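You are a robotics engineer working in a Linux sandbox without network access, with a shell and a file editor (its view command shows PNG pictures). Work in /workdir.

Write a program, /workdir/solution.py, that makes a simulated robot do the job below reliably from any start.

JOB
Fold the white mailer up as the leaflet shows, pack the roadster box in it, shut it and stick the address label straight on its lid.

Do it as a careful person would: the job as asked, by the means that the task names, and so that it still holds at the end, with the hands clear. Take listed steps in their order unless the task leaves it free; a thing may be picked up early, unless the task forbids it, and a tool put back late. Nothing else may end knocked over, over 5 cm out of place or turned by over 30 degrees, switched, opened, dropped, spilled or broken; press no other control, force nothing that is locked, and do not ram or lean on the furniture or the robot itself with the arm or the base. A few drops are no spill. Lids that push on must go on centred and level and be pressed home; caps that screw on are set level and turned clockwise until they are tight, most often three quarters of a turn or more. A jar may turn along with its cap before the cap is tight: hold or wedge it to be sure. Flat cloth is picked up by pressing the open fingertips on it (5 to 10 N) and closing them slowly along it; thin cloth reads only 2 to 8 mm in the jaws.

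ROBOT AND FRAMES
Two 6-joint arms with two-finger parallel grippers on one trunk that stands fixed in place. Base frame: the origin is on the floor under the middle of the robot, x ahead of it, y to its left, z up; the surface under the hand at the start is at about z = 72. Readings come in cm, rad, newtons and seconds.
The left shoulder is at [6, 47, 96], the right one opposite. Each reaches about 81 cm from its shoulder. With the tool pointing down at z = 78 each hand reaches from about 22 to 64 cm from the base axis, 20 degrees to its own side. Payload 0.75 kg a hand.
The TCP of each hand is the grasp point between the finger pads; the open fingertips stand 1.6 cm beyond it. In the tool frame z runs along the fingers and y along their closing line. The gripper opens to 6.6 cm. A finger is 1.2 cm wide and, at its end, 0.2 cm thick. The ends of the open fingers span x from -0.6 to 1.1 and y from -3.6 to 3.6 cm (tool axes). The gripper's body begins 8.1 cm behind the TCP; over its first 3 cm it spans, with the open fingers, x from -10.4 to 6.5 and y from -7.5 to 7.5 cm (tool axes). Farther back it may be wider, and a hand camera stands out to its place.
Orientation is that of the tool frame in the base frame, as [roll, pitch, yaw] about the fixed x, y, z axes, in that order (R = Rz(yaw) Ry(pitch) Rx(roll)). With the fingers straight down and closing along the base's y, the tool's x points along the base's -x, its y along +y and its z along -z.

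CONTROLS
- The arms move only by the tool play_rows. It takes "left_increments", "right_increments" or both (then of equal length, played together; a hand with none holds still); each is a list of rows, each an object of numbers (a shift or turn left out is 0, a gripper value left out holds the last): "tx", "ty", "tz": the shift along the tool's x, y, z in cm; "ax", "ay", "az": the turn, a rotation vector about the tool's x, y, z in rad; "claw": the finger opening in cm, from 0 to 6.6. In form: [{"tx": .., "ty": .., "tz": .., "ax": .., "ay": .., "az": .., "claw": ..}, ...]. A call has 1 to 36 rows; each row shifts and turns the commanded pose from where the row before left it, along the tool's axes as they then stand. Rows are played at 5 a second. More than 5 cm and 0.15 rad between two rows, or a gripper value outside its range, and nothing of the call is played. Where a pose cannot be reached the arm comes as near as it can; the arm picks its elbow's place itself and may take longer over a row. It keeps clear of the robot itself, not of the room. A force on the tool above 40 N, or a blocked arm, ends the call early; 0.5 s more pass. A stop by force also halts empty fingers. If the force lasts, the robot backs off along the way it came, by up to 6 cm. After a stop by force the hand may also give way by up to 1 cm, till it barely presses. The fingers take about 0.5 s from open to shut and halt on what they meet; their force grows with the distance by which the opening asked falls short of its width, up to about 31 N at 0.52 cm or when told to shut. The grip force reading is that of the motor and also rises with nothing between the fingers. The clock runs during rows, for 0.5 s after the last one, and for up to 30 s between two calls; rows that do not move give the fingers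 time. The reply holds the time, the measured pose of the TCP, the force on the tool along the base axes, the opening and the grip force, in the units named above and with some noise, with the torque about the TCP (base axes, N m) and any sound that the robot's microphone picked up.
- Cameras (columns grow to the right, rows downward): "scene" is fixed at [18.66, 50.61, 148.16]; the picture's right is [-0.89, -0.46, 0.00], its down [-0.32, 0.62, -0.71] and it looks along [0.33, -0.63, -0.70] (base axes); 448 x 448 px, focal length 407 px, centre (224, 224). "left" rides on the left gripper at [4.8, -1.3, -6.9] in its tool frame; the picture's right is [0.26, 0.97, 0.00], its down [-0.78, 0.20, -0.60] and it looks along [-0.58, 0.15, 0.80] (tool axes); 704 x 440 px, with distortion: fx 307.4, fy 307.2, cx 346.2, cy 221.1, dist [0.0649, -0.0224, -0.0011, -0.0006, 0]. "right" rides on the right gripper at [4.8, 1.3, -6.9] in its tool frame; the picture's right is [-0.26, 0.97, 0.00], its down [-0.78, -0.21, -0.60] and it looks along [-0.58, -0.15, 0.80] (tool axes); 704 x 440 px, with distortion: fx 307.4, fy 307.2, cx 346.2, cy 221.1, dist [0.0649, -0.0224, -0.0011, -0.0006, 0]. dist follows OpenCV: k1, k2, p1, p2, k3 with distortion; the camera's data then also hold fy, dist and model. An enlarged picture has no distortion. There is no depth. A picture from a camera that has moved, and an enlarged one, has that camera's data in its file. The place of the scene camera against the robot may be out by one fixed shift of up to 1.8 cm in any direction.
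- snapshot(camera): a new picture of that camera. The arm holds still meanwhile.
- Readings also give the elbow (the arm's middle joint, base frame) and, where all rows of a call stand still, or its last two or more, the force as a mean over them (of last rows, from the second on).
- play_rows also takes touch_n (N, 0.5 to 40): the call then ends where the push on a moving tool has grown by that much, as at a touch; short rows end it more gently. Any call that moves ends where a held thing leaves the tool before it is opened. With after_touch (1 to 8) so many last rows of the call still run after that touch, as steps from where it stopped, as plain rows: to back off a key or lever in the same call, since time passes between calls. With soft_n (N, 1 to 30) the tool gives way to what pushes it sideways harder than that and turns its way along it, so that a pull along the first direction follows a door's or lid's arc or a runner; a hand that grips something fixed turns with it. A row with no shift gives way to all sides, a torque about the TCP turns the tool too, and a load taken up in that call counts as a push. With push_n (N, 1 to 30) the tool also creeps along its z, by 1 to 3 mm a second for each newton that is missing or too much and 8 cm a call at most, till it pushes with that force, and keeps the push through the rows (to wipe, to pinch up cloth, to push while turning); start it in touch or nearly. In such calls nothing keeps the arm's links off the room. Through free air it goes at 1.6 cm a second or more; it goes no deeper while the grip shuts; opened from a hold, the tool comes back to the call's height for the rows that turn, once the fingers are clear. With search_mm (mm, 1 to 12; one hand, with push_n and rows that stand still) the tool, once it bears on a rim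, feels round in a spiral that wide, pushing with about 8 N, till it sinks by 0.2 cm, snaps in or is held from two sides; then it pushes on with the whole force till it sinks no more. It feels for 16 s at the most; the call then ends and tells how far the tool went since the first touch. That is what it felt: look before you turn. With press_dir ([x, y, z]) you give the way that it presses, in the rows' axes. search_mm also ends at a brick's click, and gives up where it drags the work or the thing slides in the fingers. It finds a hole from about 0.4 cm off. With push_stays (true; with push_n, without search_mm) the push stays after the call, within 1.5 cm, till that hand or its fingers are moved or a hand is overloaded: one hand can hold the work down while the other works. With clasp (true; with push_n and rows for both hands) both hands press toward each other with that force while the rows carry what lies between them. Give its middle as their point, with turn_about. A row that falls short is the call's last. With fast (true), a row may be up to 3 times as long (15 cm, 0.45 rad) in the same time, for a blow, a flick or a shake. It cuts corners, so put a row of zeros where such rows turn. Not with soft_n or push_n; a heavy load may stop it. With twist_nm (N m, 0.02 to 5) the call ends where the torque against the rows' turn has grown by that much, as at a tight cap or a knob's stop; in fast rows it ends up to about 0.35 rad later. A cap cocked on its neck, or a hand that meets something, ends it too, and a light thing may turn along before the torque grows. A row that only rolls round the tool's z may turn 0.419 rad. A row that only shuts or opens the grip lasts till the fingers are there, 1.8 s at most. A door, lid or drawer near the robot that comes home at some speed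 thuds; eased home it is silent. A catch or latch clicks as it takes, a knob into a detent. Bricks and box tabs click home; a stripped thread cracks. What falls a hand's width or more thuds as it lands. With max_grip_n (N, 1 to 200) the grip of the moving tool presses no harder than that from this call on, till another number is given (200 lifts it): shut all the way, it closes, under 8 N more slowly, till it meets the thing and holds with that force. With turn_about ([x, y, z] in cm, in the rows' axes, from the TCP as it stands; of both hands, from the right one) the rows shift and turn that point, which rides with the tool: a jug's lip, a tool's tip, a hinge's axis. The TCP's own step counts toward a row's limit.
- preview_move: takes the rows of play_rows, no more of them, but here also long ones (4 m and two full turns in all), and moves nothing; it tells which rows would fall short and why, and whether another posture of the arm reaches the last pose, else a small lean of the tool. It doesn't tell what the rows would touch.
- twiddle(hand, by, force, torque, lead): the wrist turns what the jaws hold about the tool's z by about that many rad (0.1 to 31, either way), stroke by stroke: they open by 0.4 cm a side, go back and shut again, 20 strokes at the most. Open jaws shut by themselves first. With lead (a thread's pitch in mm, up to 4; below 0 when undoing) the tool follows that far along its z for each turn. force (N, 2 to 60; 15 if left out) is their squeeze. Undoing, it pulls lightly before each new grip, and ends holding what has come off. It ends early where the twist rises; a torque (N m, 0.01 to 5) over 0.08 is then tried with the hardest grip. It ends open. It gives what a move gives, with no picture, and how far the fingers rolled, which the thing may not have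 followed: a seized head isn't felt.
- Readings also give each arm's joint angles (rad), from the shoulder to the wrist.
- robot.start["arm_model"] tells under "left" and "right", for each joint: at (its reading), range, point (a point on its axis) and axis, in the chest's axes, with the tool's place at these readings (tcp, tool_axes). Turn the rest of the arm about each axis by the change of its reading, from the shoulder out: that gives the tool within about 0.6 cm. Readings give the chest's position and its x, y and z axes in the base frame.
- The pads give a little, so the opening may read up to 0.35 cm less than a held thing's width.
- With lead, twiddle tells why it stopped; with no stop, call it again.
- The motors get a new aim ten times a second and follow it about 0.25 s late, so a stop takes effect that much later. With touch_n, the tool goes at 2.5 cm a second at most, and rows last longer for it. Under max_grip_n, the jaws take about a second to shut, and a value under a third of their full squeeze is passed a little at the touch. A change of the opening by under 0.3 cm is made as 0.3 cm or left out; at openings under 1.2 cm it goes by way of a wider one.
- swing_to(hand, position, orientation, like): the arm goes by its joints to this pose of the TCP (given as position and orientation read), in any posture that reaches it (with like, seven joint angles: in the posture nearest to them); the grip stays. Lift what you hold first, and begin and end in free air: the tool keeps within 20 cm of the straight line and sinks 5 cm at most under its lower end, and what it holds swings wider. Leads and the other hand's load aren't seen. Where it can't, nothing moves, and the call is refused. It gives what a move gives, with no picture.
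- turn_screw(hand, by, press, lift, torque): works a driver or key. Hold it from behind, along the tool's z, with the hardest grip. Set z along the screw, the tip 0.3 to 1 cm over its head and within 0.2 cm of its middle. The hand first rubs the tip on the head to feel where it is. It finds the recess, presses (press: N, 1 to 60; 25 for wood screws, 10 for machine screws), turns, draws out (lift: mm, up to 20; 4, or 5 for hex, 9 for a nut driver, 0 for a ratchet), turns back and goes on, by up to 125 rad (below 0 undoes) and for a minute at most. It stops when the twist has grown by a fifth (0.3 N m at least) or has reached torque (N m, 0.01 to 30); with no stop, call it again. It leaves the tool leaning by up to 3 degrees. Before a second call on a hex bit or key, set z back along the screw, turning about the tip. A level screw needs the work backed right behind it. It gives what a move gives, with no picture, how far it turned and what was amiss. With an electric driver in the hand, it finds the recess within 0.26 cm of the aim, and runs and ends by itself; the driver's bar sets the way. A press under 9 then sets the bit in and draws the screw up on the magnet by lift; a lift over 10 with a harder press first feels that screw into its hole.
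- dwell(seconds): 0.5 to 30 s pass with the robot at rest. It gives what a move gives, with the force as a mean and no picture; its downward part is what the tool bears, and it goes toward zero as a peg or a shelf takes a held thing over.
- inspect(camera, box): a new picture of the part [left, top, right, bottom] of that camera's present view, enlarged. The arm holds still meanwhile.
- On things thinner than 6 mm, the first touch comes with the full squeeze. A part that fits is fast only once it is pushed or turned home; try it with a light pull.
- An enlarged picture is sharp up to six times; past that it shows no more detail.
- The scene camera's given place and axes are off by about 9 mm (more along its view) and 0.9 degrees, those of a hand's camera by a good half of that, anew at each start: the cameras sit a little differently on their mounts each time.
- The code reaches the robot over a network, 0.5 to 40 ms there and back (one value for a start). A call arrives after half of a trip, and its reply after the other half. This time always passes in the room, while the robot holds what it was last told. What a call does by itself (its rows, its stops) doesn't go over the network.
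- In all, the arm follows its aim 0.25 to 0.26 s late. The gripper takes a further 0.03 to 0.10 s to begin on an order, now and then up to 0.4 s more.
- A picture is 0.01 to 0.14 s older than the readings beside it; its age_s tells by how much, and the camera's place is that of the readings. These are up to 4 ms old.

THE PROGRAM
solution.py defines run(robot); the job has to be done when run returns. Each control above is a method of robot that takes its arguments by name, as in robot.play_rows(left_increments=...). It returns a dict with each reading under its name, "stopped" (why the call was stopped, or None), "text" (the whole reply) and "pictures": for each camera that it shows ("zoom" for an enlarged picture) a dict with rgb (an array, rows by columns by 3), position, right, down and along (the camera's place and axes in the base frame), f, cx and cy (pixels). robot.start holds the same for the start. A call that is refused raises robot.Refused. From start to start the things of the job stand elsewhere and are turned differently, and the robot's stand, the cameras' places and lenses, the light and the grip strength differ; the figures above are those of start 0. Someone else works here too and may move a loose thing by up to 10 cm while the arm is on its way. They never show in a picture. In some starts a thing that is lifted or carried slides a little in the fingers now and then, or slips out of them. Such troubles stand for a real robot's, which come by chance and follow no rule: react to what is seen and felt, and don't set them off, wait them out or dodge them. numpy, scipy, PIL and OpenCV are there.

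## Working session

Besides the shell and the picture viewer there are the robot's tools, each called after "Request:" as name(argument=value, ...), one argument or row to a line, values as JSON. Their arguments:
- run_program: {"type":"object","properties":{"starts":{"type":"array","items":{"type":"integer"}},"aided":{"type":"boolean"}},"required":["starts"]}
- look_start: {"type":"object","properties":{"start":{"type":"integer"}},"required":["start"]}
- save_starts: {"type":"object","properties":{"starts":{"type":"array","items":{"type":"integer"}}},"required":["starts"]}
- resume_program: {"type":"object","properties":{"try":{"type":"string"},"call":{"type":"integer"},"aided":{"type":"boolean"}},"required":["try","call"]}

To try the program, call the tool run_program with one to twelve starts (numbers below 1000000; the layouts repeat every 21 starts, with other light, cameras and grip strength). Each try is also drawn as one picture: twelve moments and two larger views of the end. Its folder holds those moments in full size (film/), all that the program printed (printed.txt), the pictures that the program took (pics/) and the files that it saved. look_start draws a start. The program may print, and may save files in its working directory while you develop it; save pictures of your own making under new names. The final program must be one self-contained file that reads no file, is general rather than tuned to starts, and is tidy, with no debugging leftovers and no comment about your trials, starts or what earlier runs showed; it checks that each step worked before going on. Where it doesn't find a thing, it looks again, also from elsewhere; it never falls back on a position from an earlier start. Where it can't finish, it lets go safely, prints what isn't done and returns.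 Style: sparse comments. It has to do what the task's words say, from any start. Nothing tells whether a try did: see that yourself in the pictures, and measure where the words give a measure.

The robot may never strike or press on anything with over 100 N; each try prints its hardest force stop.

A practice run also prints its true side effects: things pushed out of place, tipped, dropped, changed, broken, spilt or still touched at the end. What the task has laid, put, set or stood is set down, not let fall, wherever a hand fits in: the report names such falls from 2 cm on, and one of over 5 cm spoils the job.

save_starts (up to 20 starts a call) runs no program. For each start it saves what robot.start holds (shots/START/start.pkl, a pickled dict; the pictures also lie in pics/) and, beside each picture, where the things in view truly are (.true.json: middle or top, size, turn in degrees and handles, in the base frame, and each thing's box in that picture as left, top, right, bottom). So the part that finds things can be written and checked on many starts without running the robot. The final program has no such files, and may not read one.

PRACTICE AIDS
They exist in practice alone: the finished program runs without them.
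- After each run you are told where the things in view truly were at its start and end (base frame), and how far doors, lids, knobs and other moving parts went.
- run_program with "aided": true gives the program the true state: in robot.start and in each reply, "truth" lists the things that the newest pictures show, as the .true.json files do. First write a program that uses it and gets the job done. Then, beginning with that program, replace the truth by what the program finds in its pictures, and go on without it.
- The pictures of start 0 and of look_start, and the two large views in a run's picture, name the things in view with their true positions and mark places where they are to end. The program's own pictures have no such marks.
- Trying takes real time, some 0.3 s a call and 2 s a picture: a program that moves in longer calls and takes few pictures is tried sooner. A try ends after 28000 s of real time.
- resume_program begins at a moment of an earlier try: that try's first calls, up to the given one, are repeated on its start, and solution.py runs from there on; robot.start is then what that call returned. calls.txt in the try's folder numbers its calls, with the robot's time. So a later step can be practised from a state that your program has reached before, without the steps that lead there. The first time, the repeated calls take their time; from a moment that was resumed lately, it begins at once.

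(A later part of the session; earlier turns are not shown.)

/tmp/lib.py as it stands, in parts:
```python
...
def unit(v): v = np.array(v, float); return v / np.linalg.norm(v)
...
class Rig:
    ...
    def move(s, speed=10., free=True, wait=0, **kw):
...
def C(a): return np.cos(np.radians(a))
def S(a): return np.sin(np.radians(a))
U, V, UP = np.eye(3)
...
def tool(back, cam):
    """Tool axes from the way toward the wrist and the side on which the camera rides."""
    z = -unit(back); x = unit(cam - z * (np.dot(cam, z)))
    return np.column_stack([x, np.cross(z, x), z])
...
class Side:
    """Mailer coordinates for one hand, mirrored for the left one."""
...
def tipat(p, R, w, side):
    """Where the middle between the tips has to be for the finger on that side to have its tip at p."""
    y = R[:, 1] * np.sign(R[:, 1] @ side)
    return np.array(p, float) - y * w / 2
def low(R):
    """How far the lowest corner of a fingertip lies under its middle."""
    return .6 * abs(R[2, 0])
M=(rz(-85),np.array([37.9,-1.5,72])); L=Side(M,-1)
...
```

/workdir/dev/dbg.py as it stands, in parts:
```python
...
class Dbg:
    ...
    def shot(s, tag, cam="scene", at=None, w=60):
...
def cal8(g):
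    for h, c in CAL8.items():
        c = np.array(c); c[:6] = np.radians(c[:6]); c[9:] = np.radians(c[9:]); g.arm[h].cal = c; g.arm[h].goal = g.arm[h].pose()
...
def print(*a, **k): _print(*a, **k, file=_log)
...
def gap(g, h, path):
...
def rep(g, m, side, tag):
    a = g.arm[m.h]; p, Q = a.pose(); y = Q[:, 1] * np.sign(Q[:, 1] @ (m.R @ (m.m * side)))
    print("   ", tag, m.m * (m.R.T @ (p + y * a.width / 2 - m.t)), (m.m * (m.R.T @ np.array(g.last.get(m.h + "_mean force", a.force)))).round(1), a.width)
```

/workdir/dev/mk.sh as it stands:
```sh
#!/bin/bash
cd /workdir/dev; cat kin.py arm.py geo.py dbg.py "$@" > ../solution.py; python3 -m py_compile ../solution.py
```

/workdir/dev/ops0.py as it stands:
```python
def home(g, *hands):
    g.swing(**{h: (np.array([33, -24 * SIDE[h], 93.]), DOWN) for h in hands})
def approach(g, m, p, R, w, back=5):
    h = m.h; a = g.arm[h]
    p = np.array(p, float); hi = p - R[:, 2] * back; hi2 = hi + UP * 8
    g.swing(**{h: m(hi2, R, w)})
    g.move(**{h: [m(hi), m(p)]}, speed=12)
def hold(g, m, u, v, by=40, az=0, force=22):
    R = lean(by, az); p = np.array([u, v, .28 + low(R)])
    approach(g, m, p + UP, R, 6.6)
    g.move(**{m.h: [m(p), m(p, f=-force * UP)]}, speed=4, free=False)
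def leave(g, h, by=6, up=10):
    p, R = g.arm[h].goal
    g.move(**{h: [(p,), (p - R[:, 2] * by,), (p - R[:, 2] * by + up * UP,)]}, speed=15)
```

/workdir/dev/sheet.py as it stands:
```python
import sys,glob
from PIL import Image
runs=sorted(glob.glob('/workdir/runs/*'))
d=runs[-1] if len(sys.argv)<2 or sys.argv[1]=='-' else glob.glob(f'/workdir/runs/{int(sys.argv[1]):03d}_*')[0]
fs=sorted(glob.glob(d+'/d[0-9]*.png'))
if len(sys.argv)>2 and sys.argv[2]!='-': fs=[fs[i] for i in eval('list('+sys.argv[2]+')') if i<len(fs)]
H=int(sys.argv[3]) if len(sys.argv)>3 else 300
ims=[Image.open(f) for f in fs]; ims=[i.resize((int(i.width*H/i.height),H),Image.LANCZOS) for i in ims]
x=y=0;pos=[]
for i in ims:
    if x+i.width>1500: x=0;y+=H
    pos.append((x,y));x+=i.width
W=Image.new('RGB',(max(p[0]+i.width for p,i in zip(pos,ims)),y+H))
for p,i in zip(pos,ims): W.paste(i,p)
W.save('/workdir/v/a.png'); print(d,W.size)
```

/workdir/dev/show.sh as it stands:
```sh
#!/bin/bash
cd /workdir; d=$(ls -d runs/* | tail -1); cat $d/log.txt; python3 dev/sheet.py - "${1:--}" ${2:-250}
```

Request:
run_program(
  starts=[8],
  aided=true,
)

```text
start 8: the program ran to its end; ended at 79 s after 50 calls; force stops 1, the hardest at 40 N; side effects: none; picture: runs/022_start8/film.png
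truly, at the start (base frame, cm): white mailer middle [37.9, -1.5, 72.1], turned -85.0 degrees; roadster box middle [53.6, 31.9, 73.7], turned 41.0 degrees; white mailer inside top [38.3, -1.5, 72.3], turned -85.0 degrees; address label middle [52.9, -34.6, 79.5], turned -79.0 degrees; white mailer left outer wall middle [36.9, 9.7, 72.1], turned to -0.0 degrees (shut 90.0, open 0.0); white mailer left wall top middle [36.6, 12.4, 72.1], turned to 0.0 degrees (shut 90.0, open 0.0); white mailer left front ear middle [29.4, 8.5, 72.1], turned to -0.0 degrees (shut 90.0, open 0.0); white mailer left inner wall middle [36.4, 15.1, 72.1], turned to 0.0 degrees (shut 90.0, open 0.0); white mailer left back ear middle [44.4, 9.9, 72.1], turned to 0.0 degrees (shut 90.0, open 0.0); white mailer right front ear middle [31.3, -12.9, 72.1], turned to -0.0 degrees (shut 90.0, open 0.0); white mailer front wall middle [30.3, -2.2, 72.1], turned to 0.0 degrees (shut 90.0, open 0.0); white mailer right outer wall middle [38.9, -12.7, 72.1], turned to -0.0 degrees (shut 90.0, open 0.0); white mailer right wall top middle [39.1, -15.4, 72.1], turned to 0.0 degrees (shut 90.0, open 0.0); white mailer right inner wall middle [39.4, -18.1, 72.1], turned to 0.0 degrees (shut 90.0, open 0.0); white mailer back wall middle [45.5, -0.8, 72.1], turned to -0.0 degrees (shut 90.0, open 0.0); white mailer left lid wing middle [52.2, 9.2, 72.1], turned to 0.0 degrees (shut 90.0, open 0.0)
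truly, at the end (base frame, cm): white mailer middle [39.4, -1.1, 72.2], turned -79.0 degrees; roadster box middle [53.6, 31.9, 73.7], turned 41.0 degrees; white mailer inside top [39.8, -1.1, 72.3], turned -79.0 degrees; address label middle [52.9, -34.6, 79.5], turned -79.0 degrees; white mailer back wall middle [47.0, 0.3, 72.1], turned to -0.0 degrees (shut 90.0, open 0.0); white mailer front wall middle [32.0, -2.6, 72.2], turned to -0.0 degrees (shut 90.0, open 0.0); white mailer left back ear middle [44.8, 10.8, 72.2], turned to 0.6 degrees (shut 90.0, open 0.0); white mailer left outer wall middle [37.3, 9.9, 72.2], turned to 0.4 degrees (shut 90.0, open 0.0); white mailer lid middle [54.3, 1.7, 72.2], turned to 0.0 degrees (shut 90.0, open 0.0); white mailer right front ear middle [34.1, -13.1, 72.2], turned to 0.2 degrees (shut 90.0, open 0.0); white mailer left wall top middle [36.8, 12.6, 72.2], turned to -0.0 degrees (shut 90.0, open 0.0); white mailer left lid wing middle [52.7, 11.0, 72.2], turned to 0.5 degrees (shut 90.0, open 0.0); white mailer right back ear middle [48.9, -10.3, 72.2], turned to 0.6 degrees (shut 90.0, open 0.0); white mailer right outer wall middle [41.6, -12.2, 72.2], turned to 0.1 degrees (shut 90.0, open 0.0); white mailer left front ear middle [30.0, 8.0, 72.2], turned to 0.2 degrees (shut 90.0, open 0.0); white mailer left inner wall middle [36.3, 15.2, 72.2], turned to -0.0 degrees (shut 90.0, open 0.0)
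truly, parts that move: white mailer left outer wall turns from 90 (shut) to 0 (open) degrees: -0 at the start, -0 to 1 on the way, 0.4 at the end; white mailer left wall top turns from 90 (shut) to 0 (open) degrees: 0 at the start, 0 to 0 on the way, -0 at the end; white mailer left front ear turns from 90 (shut) to 0 (open) degrees: -0 at the start, -0 to 0.2 on the way, 0.2 at the end; white mailer left inner wall turns from 90 (shut) to 0 (open) degrees: 0 at the start, 0 to 0 on the way, -0 at the end; white mailer left back ear turns from 90 (shut) to 0 (open) degrees: 0 at the start, 0 to 0.7 on the way, 0.6 at the end; white mailer right front ear turns from 90 (shut) to 0 (open) degrees: -0 at the start, -0 to 0.2 on the way, 0.2 at the end; white mailer front wall turns from 90 (shut) to 0 (open) degrees: 0 at the start, 0 to 0.3 on the way, -0 at the end; white mailer right outer wall turns from 90 (shut) to 0 (open) degrees: -0 at the start, -0 to 0.2 on the way, 0.1 at the end
```

```bash
/workdir/dev/show.sh - 250
```

```text
[0] start:  M=[37.9, -1.5, 72.1] -85.0 t0
    land 9 [  2.03 -10.43   0.12] [ 5.6 -3.6  4. ] 6.61
STOP stopped in row 8 (left hand): the force on the tool passed its limit at 40 N (the readings are from after the stop); the commanded pose is now the measured one
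    arc [-1.26  0.51  2.5 ] [0.02 0.19 0.04] [ 2.07 -9.91  0.17] [-2.2  0.5 -0.3] 6.61
[1] 9: LOW=1 M=[38.0, -1.5, 72.1] -85.0 t0
[2] free: LOW=1 M=[38.0, -1.5, 72.1] -85.0 t0
[3] free: LOW=1 M=[38.0, -1.5, 72.1] -85.0 t0
    land 13 [  1.73 -10.48   0.31] [ 4.3 -2.7  1.8] 6.61
    arc [-2.03  1.98 10.  ] [0.   0.6  0.03] [ 2.44 -7.38  3.16] [ 2.  -0.3 -3.2] 6.61
[4] 13: LOW=1 M=[39.0, -1.4, 72.1] -82.0 t0
[5] free: LOW=1 M=[39.0, -1.4, 72.1] -82.0 t0
[6] free: LOW=1 M=[39.0, -1.5, 72.2] -82.0 t0
    land 13 [  1.85 -10.53   0.18] [ 3.4 -2.7  2.4] 6.61
    arc [ 0.51  3.66 13.1 ] [-0.    0.54  0.03] [ 2.48 -7.47  3.15] [ 0.6 -0.5 -2.2] 6.61
[7] 13: LBE=1 LOW=1 RBE=1 M=[39.8, -1.3, 72.1] -80.0 t0
[8] free: LBE=1 LOW=1 RBE=1 M=[39.8, -1.3, 72.1] -80.0 t0
[9] free: LBE=1 LOW=1 RBE=1 M=[39.6, -1.3, 72.2] -80.0 t0
    land 6 [  1.94 -10.59   0.12] [ 5.4 -4.9  4.2] 6.61
    arc [-1.26  0.32 18.3 ] [0.24 0.07 0.02] [ 2.25 -8.44  2.97] [ 0.7 -0.9 -2.9] 6.61
[10] 6: LBE=1 LOW=1 RBE=1 M=[39.6, -1.3, 72.1] -79.0 t0
[11] free: LBE=1 LOW=1 RBE=1 M=[39.6, -1.3, 72.1] -79.0 t0
[12] free: LBE=1 RBE=1 M=[39.4, -1.1, 72.2] -79.0 t0
/workdir/runs/022_start8 (1500, 750)
```

```bash
cd /workdir/dev; cat > e4.py <<'E'

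def pry(g, d, m, E, n, rad, G, tilt, roll, top, speed, cam):
    h = m.h; E = np.array([*E, 0.]); n = unit([*n, 0]); t = np.cross(UP, n); t = t * np.sign(t @ cam)
    R = tool(C(roll) * (C(tilt) * UP + S(tilt) * n) + S(roll) * t, t)
    def at(a, out=0, w=5.): return tipat(E + n * (rad * (C(a) - 1) + out) + UP * (rad * S(a) + low(R)), R, w, n) - R[:, 0] * .6 * (roll > 5)
    approach(g, m, at(0, .6, 6.6) + UP, R, 6.6); print(gap(g, h, [m(at(0))]))
    g.move(**{h: [m(at(0, .6, 6.6), f=-2 * UP)]}, speed=3, free=False, wait=1); rep(g, m, n, f"land")
    g.arm[h].claw = 0; F = -.7 * G * n
    ok = g.move(**{h: [m(at(0), f=F - UP)]}, speed=3, free=False, wait=3, max_grip_n=G); rep(g, m, n, f"push")
    ok = ok and g.move(**{h: [m(at(a), f=F + UP) for a in np.linspace(0, top, 5)[1:]]}, speed=speed, free=False); rep(g, m, n, f"lift")
    d.shot(f"G{G} tilt{tilt} roll{roll} sp{speed}", at=m(E)[0], w=40)
    g.arm[h].claw = 6.6; g.move(**{h: [m(at(top, 1, 6.6))]}, max_grip_n=200); leave(g, h, 3, 6)
def run(robot):
    g = Rig(robot); cal8(g); d = Dbg(g)
    home(g, "left", "right"); d.shot("start")
    for sg in (1, -1):
        m, o = Side(d.M(), sg), Side(d.M(), -sg)
        hold(g, o, 3, 0, 35, 0, 16)
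        pry(g, d, Side(d.M(), sg), (13.17, -7), (1, 0), 4.67, 6, 10 if sg > 0 else 20, 0, 35, 3, -V)
        pry(g, d, Side(d.M(), sg), (13.17, 7), (1, 0), 4.67, 6, 10, 25, 35, 3 if sg > 0 else 1.5, -V)
        pry(g, d, Side(d.M(), sg), (18.7, 0), (1, 0), 4.7, 6, 10, 0 if sg > 0 else 25, 35, 3, -V)
        pry(g, d, Side(d.M(), sg), (11.48, 16), (1, 0), 40, 6, 15, 25 , 5, 3, -V)
        home(g, m.h); leave(g, o.h); home(g, o.h); d.shot("free")
E
./mk.sh ops0.py e4.py
```

```text
(no output)
```

Request:
run_program(
  starts=[8],
  aided=true,
)

```text
start 8: the program ran to its end; ended at 143 s after 80 calls; force stops 0; side effects: none; picture: runs/023_start8/film.png
truly, at the start (base frame, cm): white mailer middle [37.9, -1.5, 72.1], turned -85.0 degrees; roadster box middle [53.6, 31.9, 73.7], turned 41.0 degrees; white mailer inside top [38.3, -1.5, 72.3], turned -85.0 degrees; address label middle [52.9, -34.6, 79.5], turned -79.0 degrees; white mailer left outer wall middle [36.9, 9.7, 72.1], turned to -0.0 degrees (shut 90.0, open 0.0); white mailer left wall top middle [36.6, 12.4, 72.1], turned to 0.0 degrees (shut 90.0, open 0.0); white mailer left front ear middle [29.4, 8.5, 72.1], turned to -0.0 degrees (shut 90.0, open 0.0); white mailer left inner wall middle [36.4, 15.1, 72.1], turned to 0.0 degrees (shut 90.0, open 0.0); white mailer left back ear middle [44.4, 9.9, 72.1], turned to 0.0 degrees (shut 90.0, open 0.0); white mailer right front ear middle [31.3, -12.9, 72.1], turned to -0.0 degrees (shut 90.0, open 0.0); white mailer front wall middle [30.3, -2.2, 72.1], turned to 0.0 degrees (shut 90.0, open 0.0); white mailer right outer wall middle [38.9, -12.7, 72.1], turned to -0.0 degrees (shut 90.0, open 0.0); white mailer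 right wall top middle [39.1, -15.4, 72.1], turned to 0.0 degrees (shut 90.0, open 0.0); white mailer right inner wall middle [39.4, -18.1, 72.1], turned to 0.0 degrees (shut 90.0, open 0.0); white mailer back wall middle [45.5, -0.8, 72.1], turned to -0.0 degrees (shut 90.0, open 0.0); white mailer left lid wing middle [52.2, 9.2, 72.1], turned to 0.0 degrees (shut 90.0, open 0.0)
truly, at the end (base frame, cm): white mailer middle [38.3, -1.6, 72.2], turned -87.0 degrees; roadster box middle [53.6, 31.9, 73.7], turned 41.0 degrees; white mailer inside top [38.7, -1.6, 72.3], turned -87.0 degrees; address label middle [52.9, -34.6, 79.5], turned -79.0 degrees; white mailer right inner wall middle [39.2, -18.2, 72.2], turned to -0.6 degrees (shut 90.0, open 0.0); white mailer left inner wall middle [37.4, 15.0, 72.9], turned to 15.6 degrees (shut 90.0, open 0.0); white mailer right wall top middle [39.1, -15.5, 72.2], turned to -0.6 degrees (shut 90.0, open 0.0); white mailer right front ear middle [31.4, -12.7, 72.5], turned to 8.0 degrees (shut 90.0, open 0.0); white mailer right outer wall middle [38.9, -12.8, 72.2], turned to 0.6 degrees (shut 90.0, open 0.0); white mailer left wall top middle [37.6, 12.4, 72.2], turned to 1.8 degrees (shut 90.0, open 0.0); white mailer left front ear middle [30.2, 8.7, 72.5], turned to 9.9 degrees (shut 90.0, open 0.0); white mailer left outer wall middle [37.7, 9.7, 72.2], turned to 0.2 degrees (shut 90.0, open 0.0); white mailer right back ear middle [46.4, -11.9, 72.6], turned to 11.6 degrees (shut 90.0, open 0.0); white mailer left back ear middle [45.3, 9.3, 73.2], turned to 27.5 degrees (shut 90.0, open 0.0); white mailer front wall middle [30.7, -2.0, 72.2], turned to 0.1 degrees (shut 90.0, open 0.0); label feeder middle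 [57.1, -33.7, 75.7], turned -79.0 degrees
truly, parts that move: white mailer left outer wall turns from 90 (shut) to 0 (open) degrees: -0 at the start, -0 to 1.1 on the way, 0.2 at the end; white mailer left wall top turns from 90 (shut) to 0 (open) degrees: 0 at the start, 0 to 15.5 on the way, 1.8 at the end; white mailer left front ear turns from 90 (shut) to 0 (open) degrees: -0 at the start, -0 to 31.4 on the way, 9.9 at the end; white mailer left inner wall turns from 90 (shut) to 0 (open) degrees: 0 at the start, -0.1 to 37.4 on the way, 15.6 at the end; white mailer left back ear turns from 90 (shut) to 0 (open) degrees: 0 at the start, 0 to 57.9 on the way, 27.5 at the end; white mailer right front ear turns from 90 (shut) to 0 (open) degrees: -0 at the start, -0 to 28.6 on the way, 8 at the end; white mailer front wall turns from 90 (shut) to 0 (open) degrees: 0 at the start, 0 to 0.2 on the way, 0.1 at the end; white mailer right outer wall turns from 90 (shut) to 0 (open) degrees: -0 at the start, -0 to 1.1 on the way, 0.6 at the end
```

```bash
/workdir/dev/show.sh - 250
```

```text
[0] start:  M=[37.9, -1.5, 72.1] -85.0 t0
gap 5.9 body z 7.3 q4..6 [0.2 0.5 0.6] [0.2 0.5 0.6]
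    land [13.63 -6.86  0.16] [ 7.6 -5.4 10. ] 6.61
    push [13.46 -6.81  0.14] [ 8.8 -2.2 20.1] 5.42
    lift [12.79 -6.98  2.5 ] [11.  -2.8  1.1] 4.79
[1] G6 tilt10 roll0 sp3: RFE=29 M=[37.9, -1.6, 72.1] -85.0 t0
gap 5.8 body z 4.5 q4..6 [-0.5  0.3  1.2] [-0.5  0.3  1.2]
    land [13.8   7.64  0.51] [ 2.6 -4.8  5.7] 6.58
    push [13.47  7.68  0.48] [ 6.7 -4.4 14.5] 5.21
    lift [12.46  7.63  3.13] [ 9.6 -4.5  0.3] 4.23
[2] G6 tilt10 roll25 sp3: RBE=33 M=[38.0, -1.5, 72.1] -85.0 t0
gap 11.2 body z 7.3 q4..6 [0.2 0.6 0.4] [0.2 0.6 0.4]
    land [19.14  0.02  0.19] [ 6.7 -7.  10.6] 6.61
    push [18.91  0.08  0.2 ] [ 8.3 -3.2 18.5] 5.53
    lift [18.36 -0.07  2.51] [11.9 -5.1 -1.3] 4.65
[3] G6 tilt10 roll0 sp3: RBE=12 RFE=8 RIW=14 RWT=14 M=[38.0, -1.5, 72.1] -84.0 t0
gap 7.9 body z 4.4 q4..6 [-0.1  0.4  0.7] [-0.1  0.4  0.7]
    land [12.14 16.55  0.53] [ 5.2 -9.4  7.8] 6.61
    push [11.57 16.71  0.55] [ 5.4 -3.  11.6] 4.9
    lift [ 9.16 15.99  4.  ] [ 0.4 -0.5 -3.8] 1.99
[4] G6 tilt15 roll25 sp3: LOW=1 RBE=12 ROW=1 M=[38.1, -1.4, 72.1] -83.0 t0
[5] free: LOW=1 RBE=12 RFE=8 RIW=-1 ROW=1 RWT=-1 M=[37.9, -1.2, 72.2] -83.0 t0
gap 7.9 body z 6.1 q4..6 [0.7 0.4 0.5] [0.7 0.4 0.5]
    land [13.59 -6.94  0.03] [ 6.4 -1.3  8.4] 6.61
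    push [13.42 -6.92  0.04] [10.6 -2.1 14.2] 5.39
    lift [12.67 -7.04  2.52] [15.5 -2.8  3.6] 4.65
[6] G6 tilt20 roll0 sp3: LFE=31 LOW=1 RBE=12 RFE=8 RIW=-1 ROW=1 RWT=-1 M=[37.9, -1.1, 72.1] -83.0 t0
gap 5.8 body z 4.5 q4..6 [-0.5  0.4  1.6] [-0.5  0.4  1.6]
    land [13.63  7.56  0.36] [ 4.5 -2.2  3.9] 6.61
    push [13.22  7.66  0.35] [ 5.3 -2.7 11. ] 5.04
    lift [10.77  7.95  4.49] [ 5.8 -1.   5.9] 2.59
[7] G6 tilt10 roll25 sp1.5: LBE=58 LOW=1 RBE=12 RFE=8 RIW=-1 ROW=1 RWT=-1 M=[38.1, -1.2, 72.1] -84.0 t0
gap 11.1 body z 4.5 q4..6 [-0.9  0.3  2. ] [-0.9  0.3  2. ]
    land [19.16  0.57  0.43] [ 2.7 -1.4  2.7] 6.58
    push [18.87  0.55  0.33] [ 6.9 -2.9 10.7] 4.9
    lift [16.98  0.8   3.62] [ 4.5 -0.4 -1.6] 3.6
[8] G6 tilt10 roll25 sp3: LBE=28 LFE=10 LIW=37 LWT=16 RBE=12 RFE=8 RIW=-1 ROW=1 RWT=-1 M=[38.2, -1.3, 72.1] -85.0 t0
gap 8.0 body z 4.4 q4..6 [-0.2  0.5  1.1] [-0.2  0.5  1.1]
    land [11.9  16.56  0.44] [ 6.3 -7.8  7.3] 6.58
    push [11.18 16.84  0.47] [ 5.8 -1.3 11.2] 3.46
    lift [ 8.24 15.97  4.28] [ 1.2 -0.2 -3.3] 0.0
[9] G6 tilt15 roll25 sp3: LBE=28 RBE=12 RFE=8 RIW=-1 ROW=1 RWT=-1 M=[38.5, -1.4, 72.1] -87.0 t0
[10] free: LBE=28 LFE=10 LIW=16 LWT=2 RBE=12 RFE=8 RIW=-1 ROW=1 RWT=-1 M=[38.3, -1.6, 72.2] -87.0 t0
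/workdir/runs/023_start8 (1500, 500)
```

```bash
cd /workdir; ls; ls dev; cat dev/mk.sh dev/show.sh; cat dev/kin.py dev/arm.py
```

```text
__pycache__
dev
pics
runs
shots
solution.py
start0
v
arm.py
base0.py
dbg.py
e1.py
e2.py
e3.py
e4.py
fit.pkl
fit2.pkl
geo.py
kin.py
mk.sh
ops0.py
rect.py
sheet.py
show.sh
t1.py
t2.py
t3.py
t4.py
t5.py
t6.py
t7.py
#!/bin/bash
cd /workdir/dev; cat kin.py arm.py geo.py dbg.py "$@" > ../solution.py; python3 -m py_compile ../solution.py
#!/bin/bash
cd /workdir; d=$(ls -d runs/* | tail -1); cat $d/log.txt; python3 dev/sheet.py - "${1:--}" ${2:-250}
import numpy as np, cv2, json, pickle, time
from scipy.spatial.transform import Rotation as Rot
from PIL import Image
np.set_printoptions(precision=2, suppress=True, linewidth=200)

def rx(a): return Rot.from_rotvec([np.radians(a), 0, 0]).as_matrix()
def ry(a): return Rot.from_rotvec([0, np.radians(a), 0]).as_matrix()
def rz(a): return Rot.from_rotvec([0, 0, np.radians(a)]).as_matrix()
def unit(v): v = np.array(v, float); return v / np.linalg.norm(v)
def frame(z, y):
    z = unit(z); y = np.array(y, float); y = unit(y - z * (y @ z))
    return np.column_stack([np.cross(y, z), y, z])
DOWN = frame([0, 0, -1], [0, 1, 0])
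FLANGE = ry(-90) @ DOWN
SIDE = {"left": -1, "right": 1}
UPPER, BEND, FORE, HAND = np.hypot(30, 5.955), np.arctan2(5.955, 30), 30.0, 20.0
def shoulder(h): return np.array([6, -47 * SIDE[h], 96.0])
def fk(h, q):
    s = SIDE[h]; d = np.degrees(q)
    Z = rz(s * d[0]); pitch = q[1] + q[2] - np.pi / 2
    w = shoulder(h) + Z @ [UPPER * np.sin(q[1] + BEND) + FORE * np.cos(pitch), 0, UPPER * np.cos(q[1] + BEND) - FORE * np.sin(pitch)]
    R = Z @ ry(np.degrees(pitch)) @ rx(s * d[3]) @ ry(d[4]) @ rx(s * d[5]) @ FLANGE
    return w + HAND * R[:, 2], R
def wrap(a): return (a + np.pi) % (2 * np.pi) - np.pi
def ik(h, p, R, near):
    s = SIDE[h]
    w = p - HAND * R[:, 2] - shoulder(h)
    yaw = np.arctan2(w[1], w[0]); r = np.hypot(w[0], w[1]); D = np.hypot(r, w[2])
    if D > UPPER + FORE - 0.05: return None
    a = np.arccos((UPPER ** 2 + D * D - FORE ** 2) / (2 * UPPER * D)); b = np.arccos((FORE ** 2 + D * D - UPPER ** 2) / (2 * FORE * D))
    el = np.arctan2(w[2], r)
    q1 = np.pi / 2 - el - a - BEND; pitch = b - el
    W = (rz(np.degrees(yaw)) @ ry(np.degrees(pitch))).T @ R @ FLANGE.T
    best = None
    for k in (1, -1):
        q5 = k * np.arccos(np.clip(W[0, 0], -1, 1))
        q = np.array([s * yaw, q1, pitch + np.pi / 2 - q1, s * np.arctan2(k * W[1, 0], -k * W[2, 0]), q5, s * np.arctan2(k * W[0, 1], k * W[0, 2])])
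        q[[3, 5]] = near[[3, 5]] + wrap(q[[3, 5]] - near[[3, 5]])
        if best is None or np.abs(q - near).sum() < np.abs(best - near).sum(): best = q
    return best
def joints(r, h): return np.delete(np.array(r[h + "_joint angles"], float), 2)
def pose_of(r, h): return np.array(r[h + "_position"], float), Rot.from_euler("xyz", r[h + "_orientation"]).as_matrix()
def angle(R): return np.degrees(np.linalg.norm(Rot.from_matrix(R).as_rotvec()))

KEYS = ("tx", "ty", "tz", "ax", "ay", "az", "claw")
TIP = np.array([0.25, 0, 1.6])
def rv(x): return Rot.from_rotvec(x).as_matrix()
def log3(R): return Rot.from_matrix(R).as_rotvec()
STIFF = np.array([170, 330, 300, 35, 100, 35])
LIMITS = np.array([[-3.05, -1.82, -.1, -3.05, -1.83, -3.05], [3.05, 1.22, 3.1, 3.05, 2.2, 3.05]])
ZERO = np.zeros(3)
def jac(h, q):
    p, R = fk(h, q); p = p + R @ TIP
    cols = []
    for d in np.eye(6) * 1e-4:
        p1, R1 = fk(h, q + d); cols.append((p1 + R1 @ TIP - p) / 1e-2)
    return np.array(cols).T

class Arm:
    def __init__(s, h, start):
        s.h = h
        s.q = joints(start, h)
        s.cal = np.zeros(12)
        s.lag = np.radians([[-.15, -.6, -.4, -.25, -.15, -.25], [.15, 1.3, .3, .1, .3, .25]])
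        s.read(start)
        s.cmd = pose_of(start, h); s.qc = s.q.copy(); s.qd = s.q.copy()
        s.claw = start[h + "_grip_width"]; s.claw = min(s.claw, 6.6)
        s.goal = s.pose()
        s.run = np.zeros(6); s.f = ZERO; s.ff = np.zeros(6)
    def read(s, r):
        q = joints(r, s.h); q2 = ik(s.h, *pose_of(r, s.h), q)
        s.q = q2 if q2 is not None and np.abs(q2 - q).max() < .01 else q
        s.force = np.array(r[s.h + "_force"]); s.width = r[s.h + "_grip_width"]
    def base(s):
        B = rv(s.cal[9:12]); c = np.array([35, 0, 72.])
        return B, c - B @ c + s.cal[6:9]
    def pose(s, q=None):
        p, R = fk(s.h, (s.q if q is None else q) + s.cal[:6]); B, t = s.base()
        return B @ (p + R @ TIP) + t, B @ R
    def solve(s, p, R, near):
        B, t = s.base()
        q = ik(s.h, B.T @ (p - R @ TIP - t), B.T @ R, near + s.cal[:6])
        return None if q is None else q - s.cal[:6]

class Rig:
    def __init__(s, robot):
        s.robot = robot; s.last = robot.start
        s.arm = {h: Arm(h, robot.start) for h in SIDE}
    def took(s, r):
        s.last = r
        for a in s.arm.values(): a.read(r)
        return r
    def move(s, speed=10., free=True, wait=0, **kw):
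        paths = {h: kw.pop(h) for h in SIDE if h in kw}
        n = max(len(p) for p in paths.values())
        pts = {h: [] for h in paths}
        cur = {h: (*s.arm[h].goal, s.arm[h].claw, s.arm[h].f) for h in paths}
        for i in range(n):
            nxt = {}
            for h, path in paths.items():
                w = path[min(i, len(path) - 1)]
                nxt[h] = (np.array(w[0], float), cur[h][1] if len(w) < 2 or w[1] is None else w[1], cur[h][2] if len(w) < 3 or w[2] is None else w[2], ZERO if len(w) < 4 else np.array(w[3], float))
            m = max(1, *[int(np.ceil(max(np.linalg.norm(nxt[h][0] - cur[h][0]) / (speed / 5), angle(cur[h][1].T @ nxt[h][1]) / min(5.5, speed * .8), np.linalg.norm(nxt[h][3] - cur[h][3]) / 4) - 1e-6)) for h in paths])
            for h in paths:
                (p0, R0, c0, f0), (p1, R1, c1, f1) = cur[h], nxt[h]; d = log3(R0.T @ R1)
                pts[h] += [(p0 + (p1 - p0) * k / m, R0 @ rv(d * k / m), c0 + (c1 - c0) * k / m, f0 + (f1 - f0) * k / m) for k in range(1, m + 1)]
            cur = nxt
        plan = {}
        for h in paths:
            a = s.arm[h]; q, e, cmd, run = a.qd, a.qc - a.qd - a.ff, a.cmd, a.run.copy(); plan[h] = []
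            for p, R, c, f in pts[h] + pts[h][-1:] * wait:
                q2 = a.solve(p, R, q)
                if q2 is None: raise RuntimeError(f"{h} cannot reach {p}")
                d = q2 - q
                run = np.where(d * run < 0, d, run + d)
                e = np.clip(e + np.clip(6 * d, -.02, .02), np.minimum(-a.lag[1], e), np.maximum(-a.lag[0], e)); q = q2
                ff = jac(h, q + a.cal[:6]).T @ f / STIFF if f.any() else np.zeros(6)
                new = fk(h, q + e + ff)
                row = dict(zip(KEYS, map(float, [*(cmd[1].T @ (new[0] - cmd[0])), *log3(cmd[1].T @ new[1]), np.clip(c, 0, 6.6)])))
                plan[h].append((row, new, q, q + e + ff, (p, R), c, run, f, ff)); cmd = new
        N = len(next(iter(plan.values())))
        for i in range(0, N, 36):
            part = {h: plan[h][i:i + 36] for h in plan}
            r = s.took(s.robot.play_rows(**{h + "_increments": [x[0] for x in part[h]] for h in part}, **kw))
            for h in part:
                a = s.arm[h]
                if r["stopped"]:
                    print("STOP", r["stopped"])
                    k = int(r["stopped"].split("row ")[1].split()[0].strip(":,;")) - 1 if "row " in r["stopped"] else len(part[h]) - 1
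                    k = min(k, len(part[h]) - 1)
                    line = [a.cmd] + [x[1] for x in part[h][:k + 1]]; pm = pose_of(r, h)[0]; best = None
                    for (p0, R0), (p1, R1) in zip(line[:-1], line[1:]):
                        t = np.clip((pm - p0) @ (p1 - p0) / max((p1 - p0) @ (p1 - p0), 1e-9), 0, 1); pp = p0 + t * (p1 - p0)
                        if best is None or np.linalg.norm(pp - pm) <= np.linalg.norm(best[0] - pm): best = (pp, R0 @ rv(t * log3(R0.T @ R1)))
                    a.cmd = best; qc = ik(h, *best, a.q); a.qc = a.q.copy() if qc is None else qc
                    a.qd = a.q.copy(); a.goal = a.pose(); a.claw = part[h][k][5]; a.f = ZERO; a.ff = np.zeros(6)
                else:
                    _, a.cmd, a.qd, a.qc, a.goal, a.claw, a.run, a.f, a.ff = part[h][-1]
            if r["stopped"]: return False
        if free:
            for h in paths:
                a = s.arm[h]; err = a.q - a.qc
                if a.f.any(): continue
                for j in range(6):
                    if abs(a.run[j]) > .012:
                        k = int(a.run[j] < 0); d = err[j] - a.lag[k, j]
                        a.lag[k, j] += .5 * d; a.lag[1 - k, j] += .15 * d
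                        if a.lag[0, j] > a.lag[1, j]: a.lag[:, j] = a.lag[:, j].mean()
        return True
    def posture(s, h, p, R):
        a = s.arm[h]; best = None
        for near in ([0, 0, 0, 0, 1, 0], [0, 0, 0, 1.5, 1, 0], [0, 0, 0, -1.5, 1, 0], [0, 0, 0, 0, -1, 0], [0, 0, 0, 2.5, 1, -2.5], [0, 0, 0, -2.5, 1, 2.5]):
            q = a.solve(p, R, np.array(near, float))
            if q is None: raise RuntimeError(f"{h} cannot reach {p}")
            q[[3, 5]] = wrap(q[[3, 5]])
            cost = np.abs(q[3]) * 1.2 + np.abs(q[5]) * .3 + (q[4] < 0) * 1.0 + 100 * ((q < LIMITS[0] + .15) | (q > LIMITS[1] - .15)).sum()
            if best is None or cost < best[0]: best = cost, q
        return best[1]
    def swing(s, speed=25., **goals):
        paths = {}
        qs = {h: s.posture(h, *g[:2]) for h, g in goals.items()}
        n = max(2, *[int(np.abs(qs[h] - s.arm[h].qd).max() / .07) + 1 for h in goals])
        for h, g in goals.items():
            a = s.arm[h]
            paths[h] = [(*a.pose(a.qd + (qs[h] - a.qd) * k / n), g[2] if len(g) > 2 else None) for k in range(1, n + 1)]
        return s.move(speed=speed, **paths)
    def settle(s, *hands, tol=.08, tries=3):
        for _ in range(tries):
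            rows = {}
            for h in hands:
                a = s.arm[h]
                if np.linalg.norm(a.pose()[0] - a.goal[0]) < tol: continue
                d = a.qd - a.q; e = a.qc - a.q
                want = np.where(d > 0, np.maximum(-a.lag[0] * .8 + .2 * e, e), np.minimum(-a.lag[1] * .8 + .2 * e, e))
                a.qc = np.where(np.abs(d) > .0008, a.qd + want, a.qc)
                new = fk(h, a.qc); cmd = a.cmd
                rows[h + "_increments"] = [dict(zip(KEYS, map(float, [*(cmd[1].T @ (new[0] - cmd[0])), *log3(cmd[1].T @ new[1])]))), {}, {}]
                a.cmd = new
            if not rows: return
            s.took(s.robot.play_rows(**rows))
```

```bash
cd /workdir; cat dev/geo.py dev/dbg.py dev/ops0.py dev/e4.py
```

```text
def C(a): return np.cos(np.radians(a))
def S(a): return np.sin(np.radians(a))
U, V, UP = np.eye(3)
HANDS = {1: "right", -1: "left"}
def tool(back, cam):
    """Tool axes from the way toward the wrist and the side on which the camera rides."""
    z = -unit(back); x = unit(cam - z * (np.dot(cam, z)))
    return np.column_stack([x, np.cross(z, x), z])
def lean(by, az):
    """Tool leaning by so many degrees toward an azimuth (from +u, toward +v), camera underneath."""
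    d = np.array([C(az), S(az), 0])
    return tool(S(by) * d + C(by) * UP, d - UP * 1e-3 if by < 80 else -UP)
def mirror(R):
    return np.diag([-1., 1, 1]) @ R @ np.diag([1., -1, 1])
class Side:
    """Mailer coordinates for one hand, mirrored for the left one."""
    def __init__(s, M, sign): s.R, s.t = M; s.sign = sign; s.h = HANDS[sign]; s.m = np.array([sign, 1, 1.])
    def __call__(s, p, R=None, claw=None, f=ZERO):
        if R is not None: R = s.R @ (R if s.sign > 0 else mirror(R))
        return s.R @ (s.m * p) + s.t, R, claw, s.R @ (s.m * f)
def tipat(p, R, w, side):
    """Where the middle between the tips has to be for the finger on that side to have its tip at p."""
    y = R[:, 1] * np.sign(R[:, 1] @ side)
    return np.array(p, float) - y * w / 2
def low(R):
    """How far the lowest corner of a fingertip lies under its middle."""
    return .6 * abs(R[2, 0])

SHORT = lambda n: "".join(w[0] for w in n.replace("white mailer ", "").split()).upper() if n not in ("white mailer lid",) else "LID"
class Dbg:
    def __init__(s, g):
        s.g = g; s.n = 0; s.T = {}; s.sc = g.robot.start["pictures"].get("scene"); s.note(g.robot.start)
    def note(s, r):
        new = {t["name"]: t for t in r.get("truth", [])}; s.T.update(new)
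        return " ".join(f"{SHORT(n)}={t['now']:.0f}" for n, t in sorted(new.items()) if "now" in t and abs(t["now"]) > .5) + (f" M={new['white mailer']['centre']} {new['white mailer']['yaw']} t{new['white mailer']['tilt']}" if "white mailer" in new else "")
    def M(s):
        m = s.T["white mailer"]; return rz(m["yaw"]), np.array([*m["centre"][:2], 72.0])
    def shot(s, tag, cam="scene", at=None, w=60):
        if cam == "scene":
            if s.sc is None: s.sc = s.g.robot.snapshot(camera="scene")["pictures"]["scene"]
            P = s.M()[1] + [0, 0, 3] if at is None else at
            d = P - s.sc["position"]; c = np.array([d @ s.sc["right"], d @ s.sc["down"]]) / (d @ s.sc["along"]) * s.sc["f"] + 224
            c = np.clip(c, w, 448 - w)
            r = s.g.robot.inspect(camera="scene", box=[int(c[0] - w), int(c[1] - w), int(c[0] + w), int(c[1] + w)]); im = r["pictures"]["zoom"]["rgb"]
        else:
            r = s.g.robot.snapshot(camera=cam); im = r["pictures"][cam]["rgb"]
        im = np.ascontiguousarray(im).copy(); cv2.putText(im, f"{s.n} {tag}", (5, 20), 0, .7, (255, 255, 0), 2)
        Image.fromarray(im).save(f"d{s.n:03d}.png"); print(f"[{s.n}] {tag}:", s.note(r)); s.n += 1
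    def at(s, h, tag=""):
        a = s.g.arm[h]; R, t = s.M(); p = a.pose()[0]
        print("   ", tag, h[0], "tip", R.T @ (p - t), "err", R.T @ (p - a.goal[0]), "F", (R.T @ a.force).round(1), "w", a.width)
CAL8 = dict(left=[1.44, .62, -.49, -5.93, -.56, .87, -.56, -.6, -.06, .37, -.78, -.65], right=[-.46, -.58, .65, 1.17, .74, -1.32, .53, -.02, .07, -.18, -.02, -.01])
def cal8(g):
    for h, c in CAL8.items():
        c = np.array(c); c[:6] = np.radians(c[:6]); c[9:] = np.radians(c[9:]); g.arm[h].cal = c; g.arm[h].goal = g.arm[h].pose()
_log = open("log.txt", "w", buffering=1)
_print = print
def print(*a, **k): _print(*a, **k, file=_log)
def _box(lo, hi, st=1.5):
    ax = [np.linspace(a, b, max(2, int((b - a) / st) + 2)) for a, b in zip(lo, hi)]
    return np.stack(np.meshgrid(*ax), -1).reshape(-1, 3)
BODY = np.vstack([_box([-3.2, -7.5, -12.7], [3.2, 7.5, -8.3]), _box([3, -3, -11], [6.3, 3, -7.5]), _box([-11.2, -2.5, -14.7], [-3, 2.5, -10.7]), _box([-3.5, -3.5, -23], [3.5, 3.5, -12.7])])
def cloud(p, R, w):
    f = [[sx * min(.6 + .33 * s_, 2.7), sy * (w / 2 + t * min(.2 + .42 * s_, 2.5)), -s_] for s_ in np.arange(0, 8.4, .7) for sx in (-1, 0, 1) for sy in (-1, 1) for t in (0, 1)]
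    return np.vstack([BODY, f]) @ R.T + p
def gap(g, h, path):
    from scipy.spatial import cKDTree
    o = g.arm["left" if h == "right" else "right"]; T = cKDTree(cloud(*o.goal, o.claw)); a = g.arm[h]; R, c = a.goal[1], a.claw; d = []; z = []; q = a.qd; Q = []
    for w in path:
        R = R if len(w) < 2 or w[1] is None else w[1]; c = c if len(w) < 3 or w[2] is None else w[2]
        P = cloud(w[0], R, c); d.append(T.query(P)[0].min()); z.append(P[:len(BODY), 2].min() - 72); q = a.solve(w[0], R, q); Q.append(q)
        if q is None: return f"unreachable {w[0]}"
    Q = np.array(Q)
    return f"gap {min(d):.1f} body z {min(z):.1f} q4..6 {Q[:, 3:].min(0).round(1)} {Q[:, 3:].max(0).round(1)}"
def rep(g, m, side, tag):
    a = g.arm[m.h]; p, Q = a.pose(); y = Q[:, 1] * np.sign(Q[:, 1] @ (m.R @ (m.m * side)))
    print("   ", tag, m.m * (m.R.T @ (p + y * a.width / 2 - m.t)), (m.m * (m.R.T @ np.array(g.last.get(m.h + "_mean force", a.force)))).round(1), a.width)
def home(g, *hands):
    g.swing(**{h: (np.array([33, -24 * SIDE[h], 93.]), DOWN) for h in hands})
def approach(g, m, p, R, w, back=5):
    h = m.h; a = g.arm[h]
    p = np.array(p, float); hi = p - R[:, 2] * back; hi2 = hi + UP * 8
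    g.swing(**{h: m(hi2, R, w)})
    g.move(**{h: [m(hi), m(p)]}, speed=12)
def hold(g, m, u, v, by=40, az=0, force=22):
    R = lean(by, az); p = np.array([u, v, .28 + low(R)])
    approach(g, m, p + UP, R, 6.6)
    g.move(**{m.h: [m(p), m(p, f=-force * UP)]}, speed=4, free=False)
def leave(g, h, by=6, up=10):
    p, R = g.arm[h].goal
    g.move(**{h: [(p,), (p - R[:, 2] * by,), (p - R[:, 2] * by + up * UP,)]}, speed=15)

def pry(g, d, m, E, n, rad, G, tilt, roll, top, speed, cam):
    h = m.h; E = np.array([*E, 0.]); n = unit([*n, 0]); t = np.cross(UP, n); t = t * np.sign(t @ cam)
    R = tool(C(roll) * (C(tilt) * UP + S(tilt) * n) + S(roll) * t, t)
    def at(a, out=0, w=5.): return tipat(E + n * (rad * (C(a) - 1) + out) + UP * (rad * S(a) + low(R)), R, w, n) - R[:, 0] * .6 * (roll > 5)
    approach(g, m, at(0, .6, 6.6) + UP, R, 6.6); print(gap(g, h, [m(at(0))]))
    g.move(**{h: [m(at(0, .6, 6.6), f=-2 * UP)]}, speed=3, free=False, wait=1); rep(g, m, n, f"land")
    g.arm[h].claw = 0; F = -.7 * G * n
    ok = g.move(**{h: [m(at(0), f=F - UP)]}, speed=3, free=False, wait=3, max_grip_n=G); rep(g, m, n, f"push")
    ok = ok and g.move(**{h: [m(at(a), f=F + UP) for a in np.linspace(0, top, 5)[1:]]}, speed=speed, free=False); rep(g, m, n, f"lift")
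    d.shot(f"G{G} tilt{tilt} roll{roll} sp{speed}", at=m(E)[0], w=40)
    g.arm[h].claw = 6.6; g.move(**{h: [m(at(top, 1, 6.6))]}, max_grip_n=200); leave(g, h, 3, 6)
def run(robot):
    g = Rig(robot); cal8(g); d = Dbg(g)
    home(g, "left", "right"); d.shot("start")
    for sg in (1, -1):
        m, o = Side(d.M(), sg), Side(d.M(), -sg)
        hold(g, o, 3, 0, 35, 0, 16)
        pry(g, d, Side(d.M(), sg), (13.17, -7), (1, 0), 4.67, 6, 10 if sg > 0 else 20, 0, 35, 3, -V)
        pry(g, d, Side(d.M(), sg), (13.17, 7), (1, 0), 4.67, 6, 10, 25, 35, 3 if sg > 0 else 1.5, -V)
        pry(g, d, Side(d.M(), sg), (18.7, 0), (1, 0), 4.7, 6, 10, 0 if sg > 0 else 25, 35, 3, -V)
        pry(g, d, Side(d.M(), sg), (11.48, 16), (1, 0), 40, 6, 15, 25 , 5, 3, -V)
        home(g, m.h); leave(g, o.h); home(g, o.h); d.shot("free")
```

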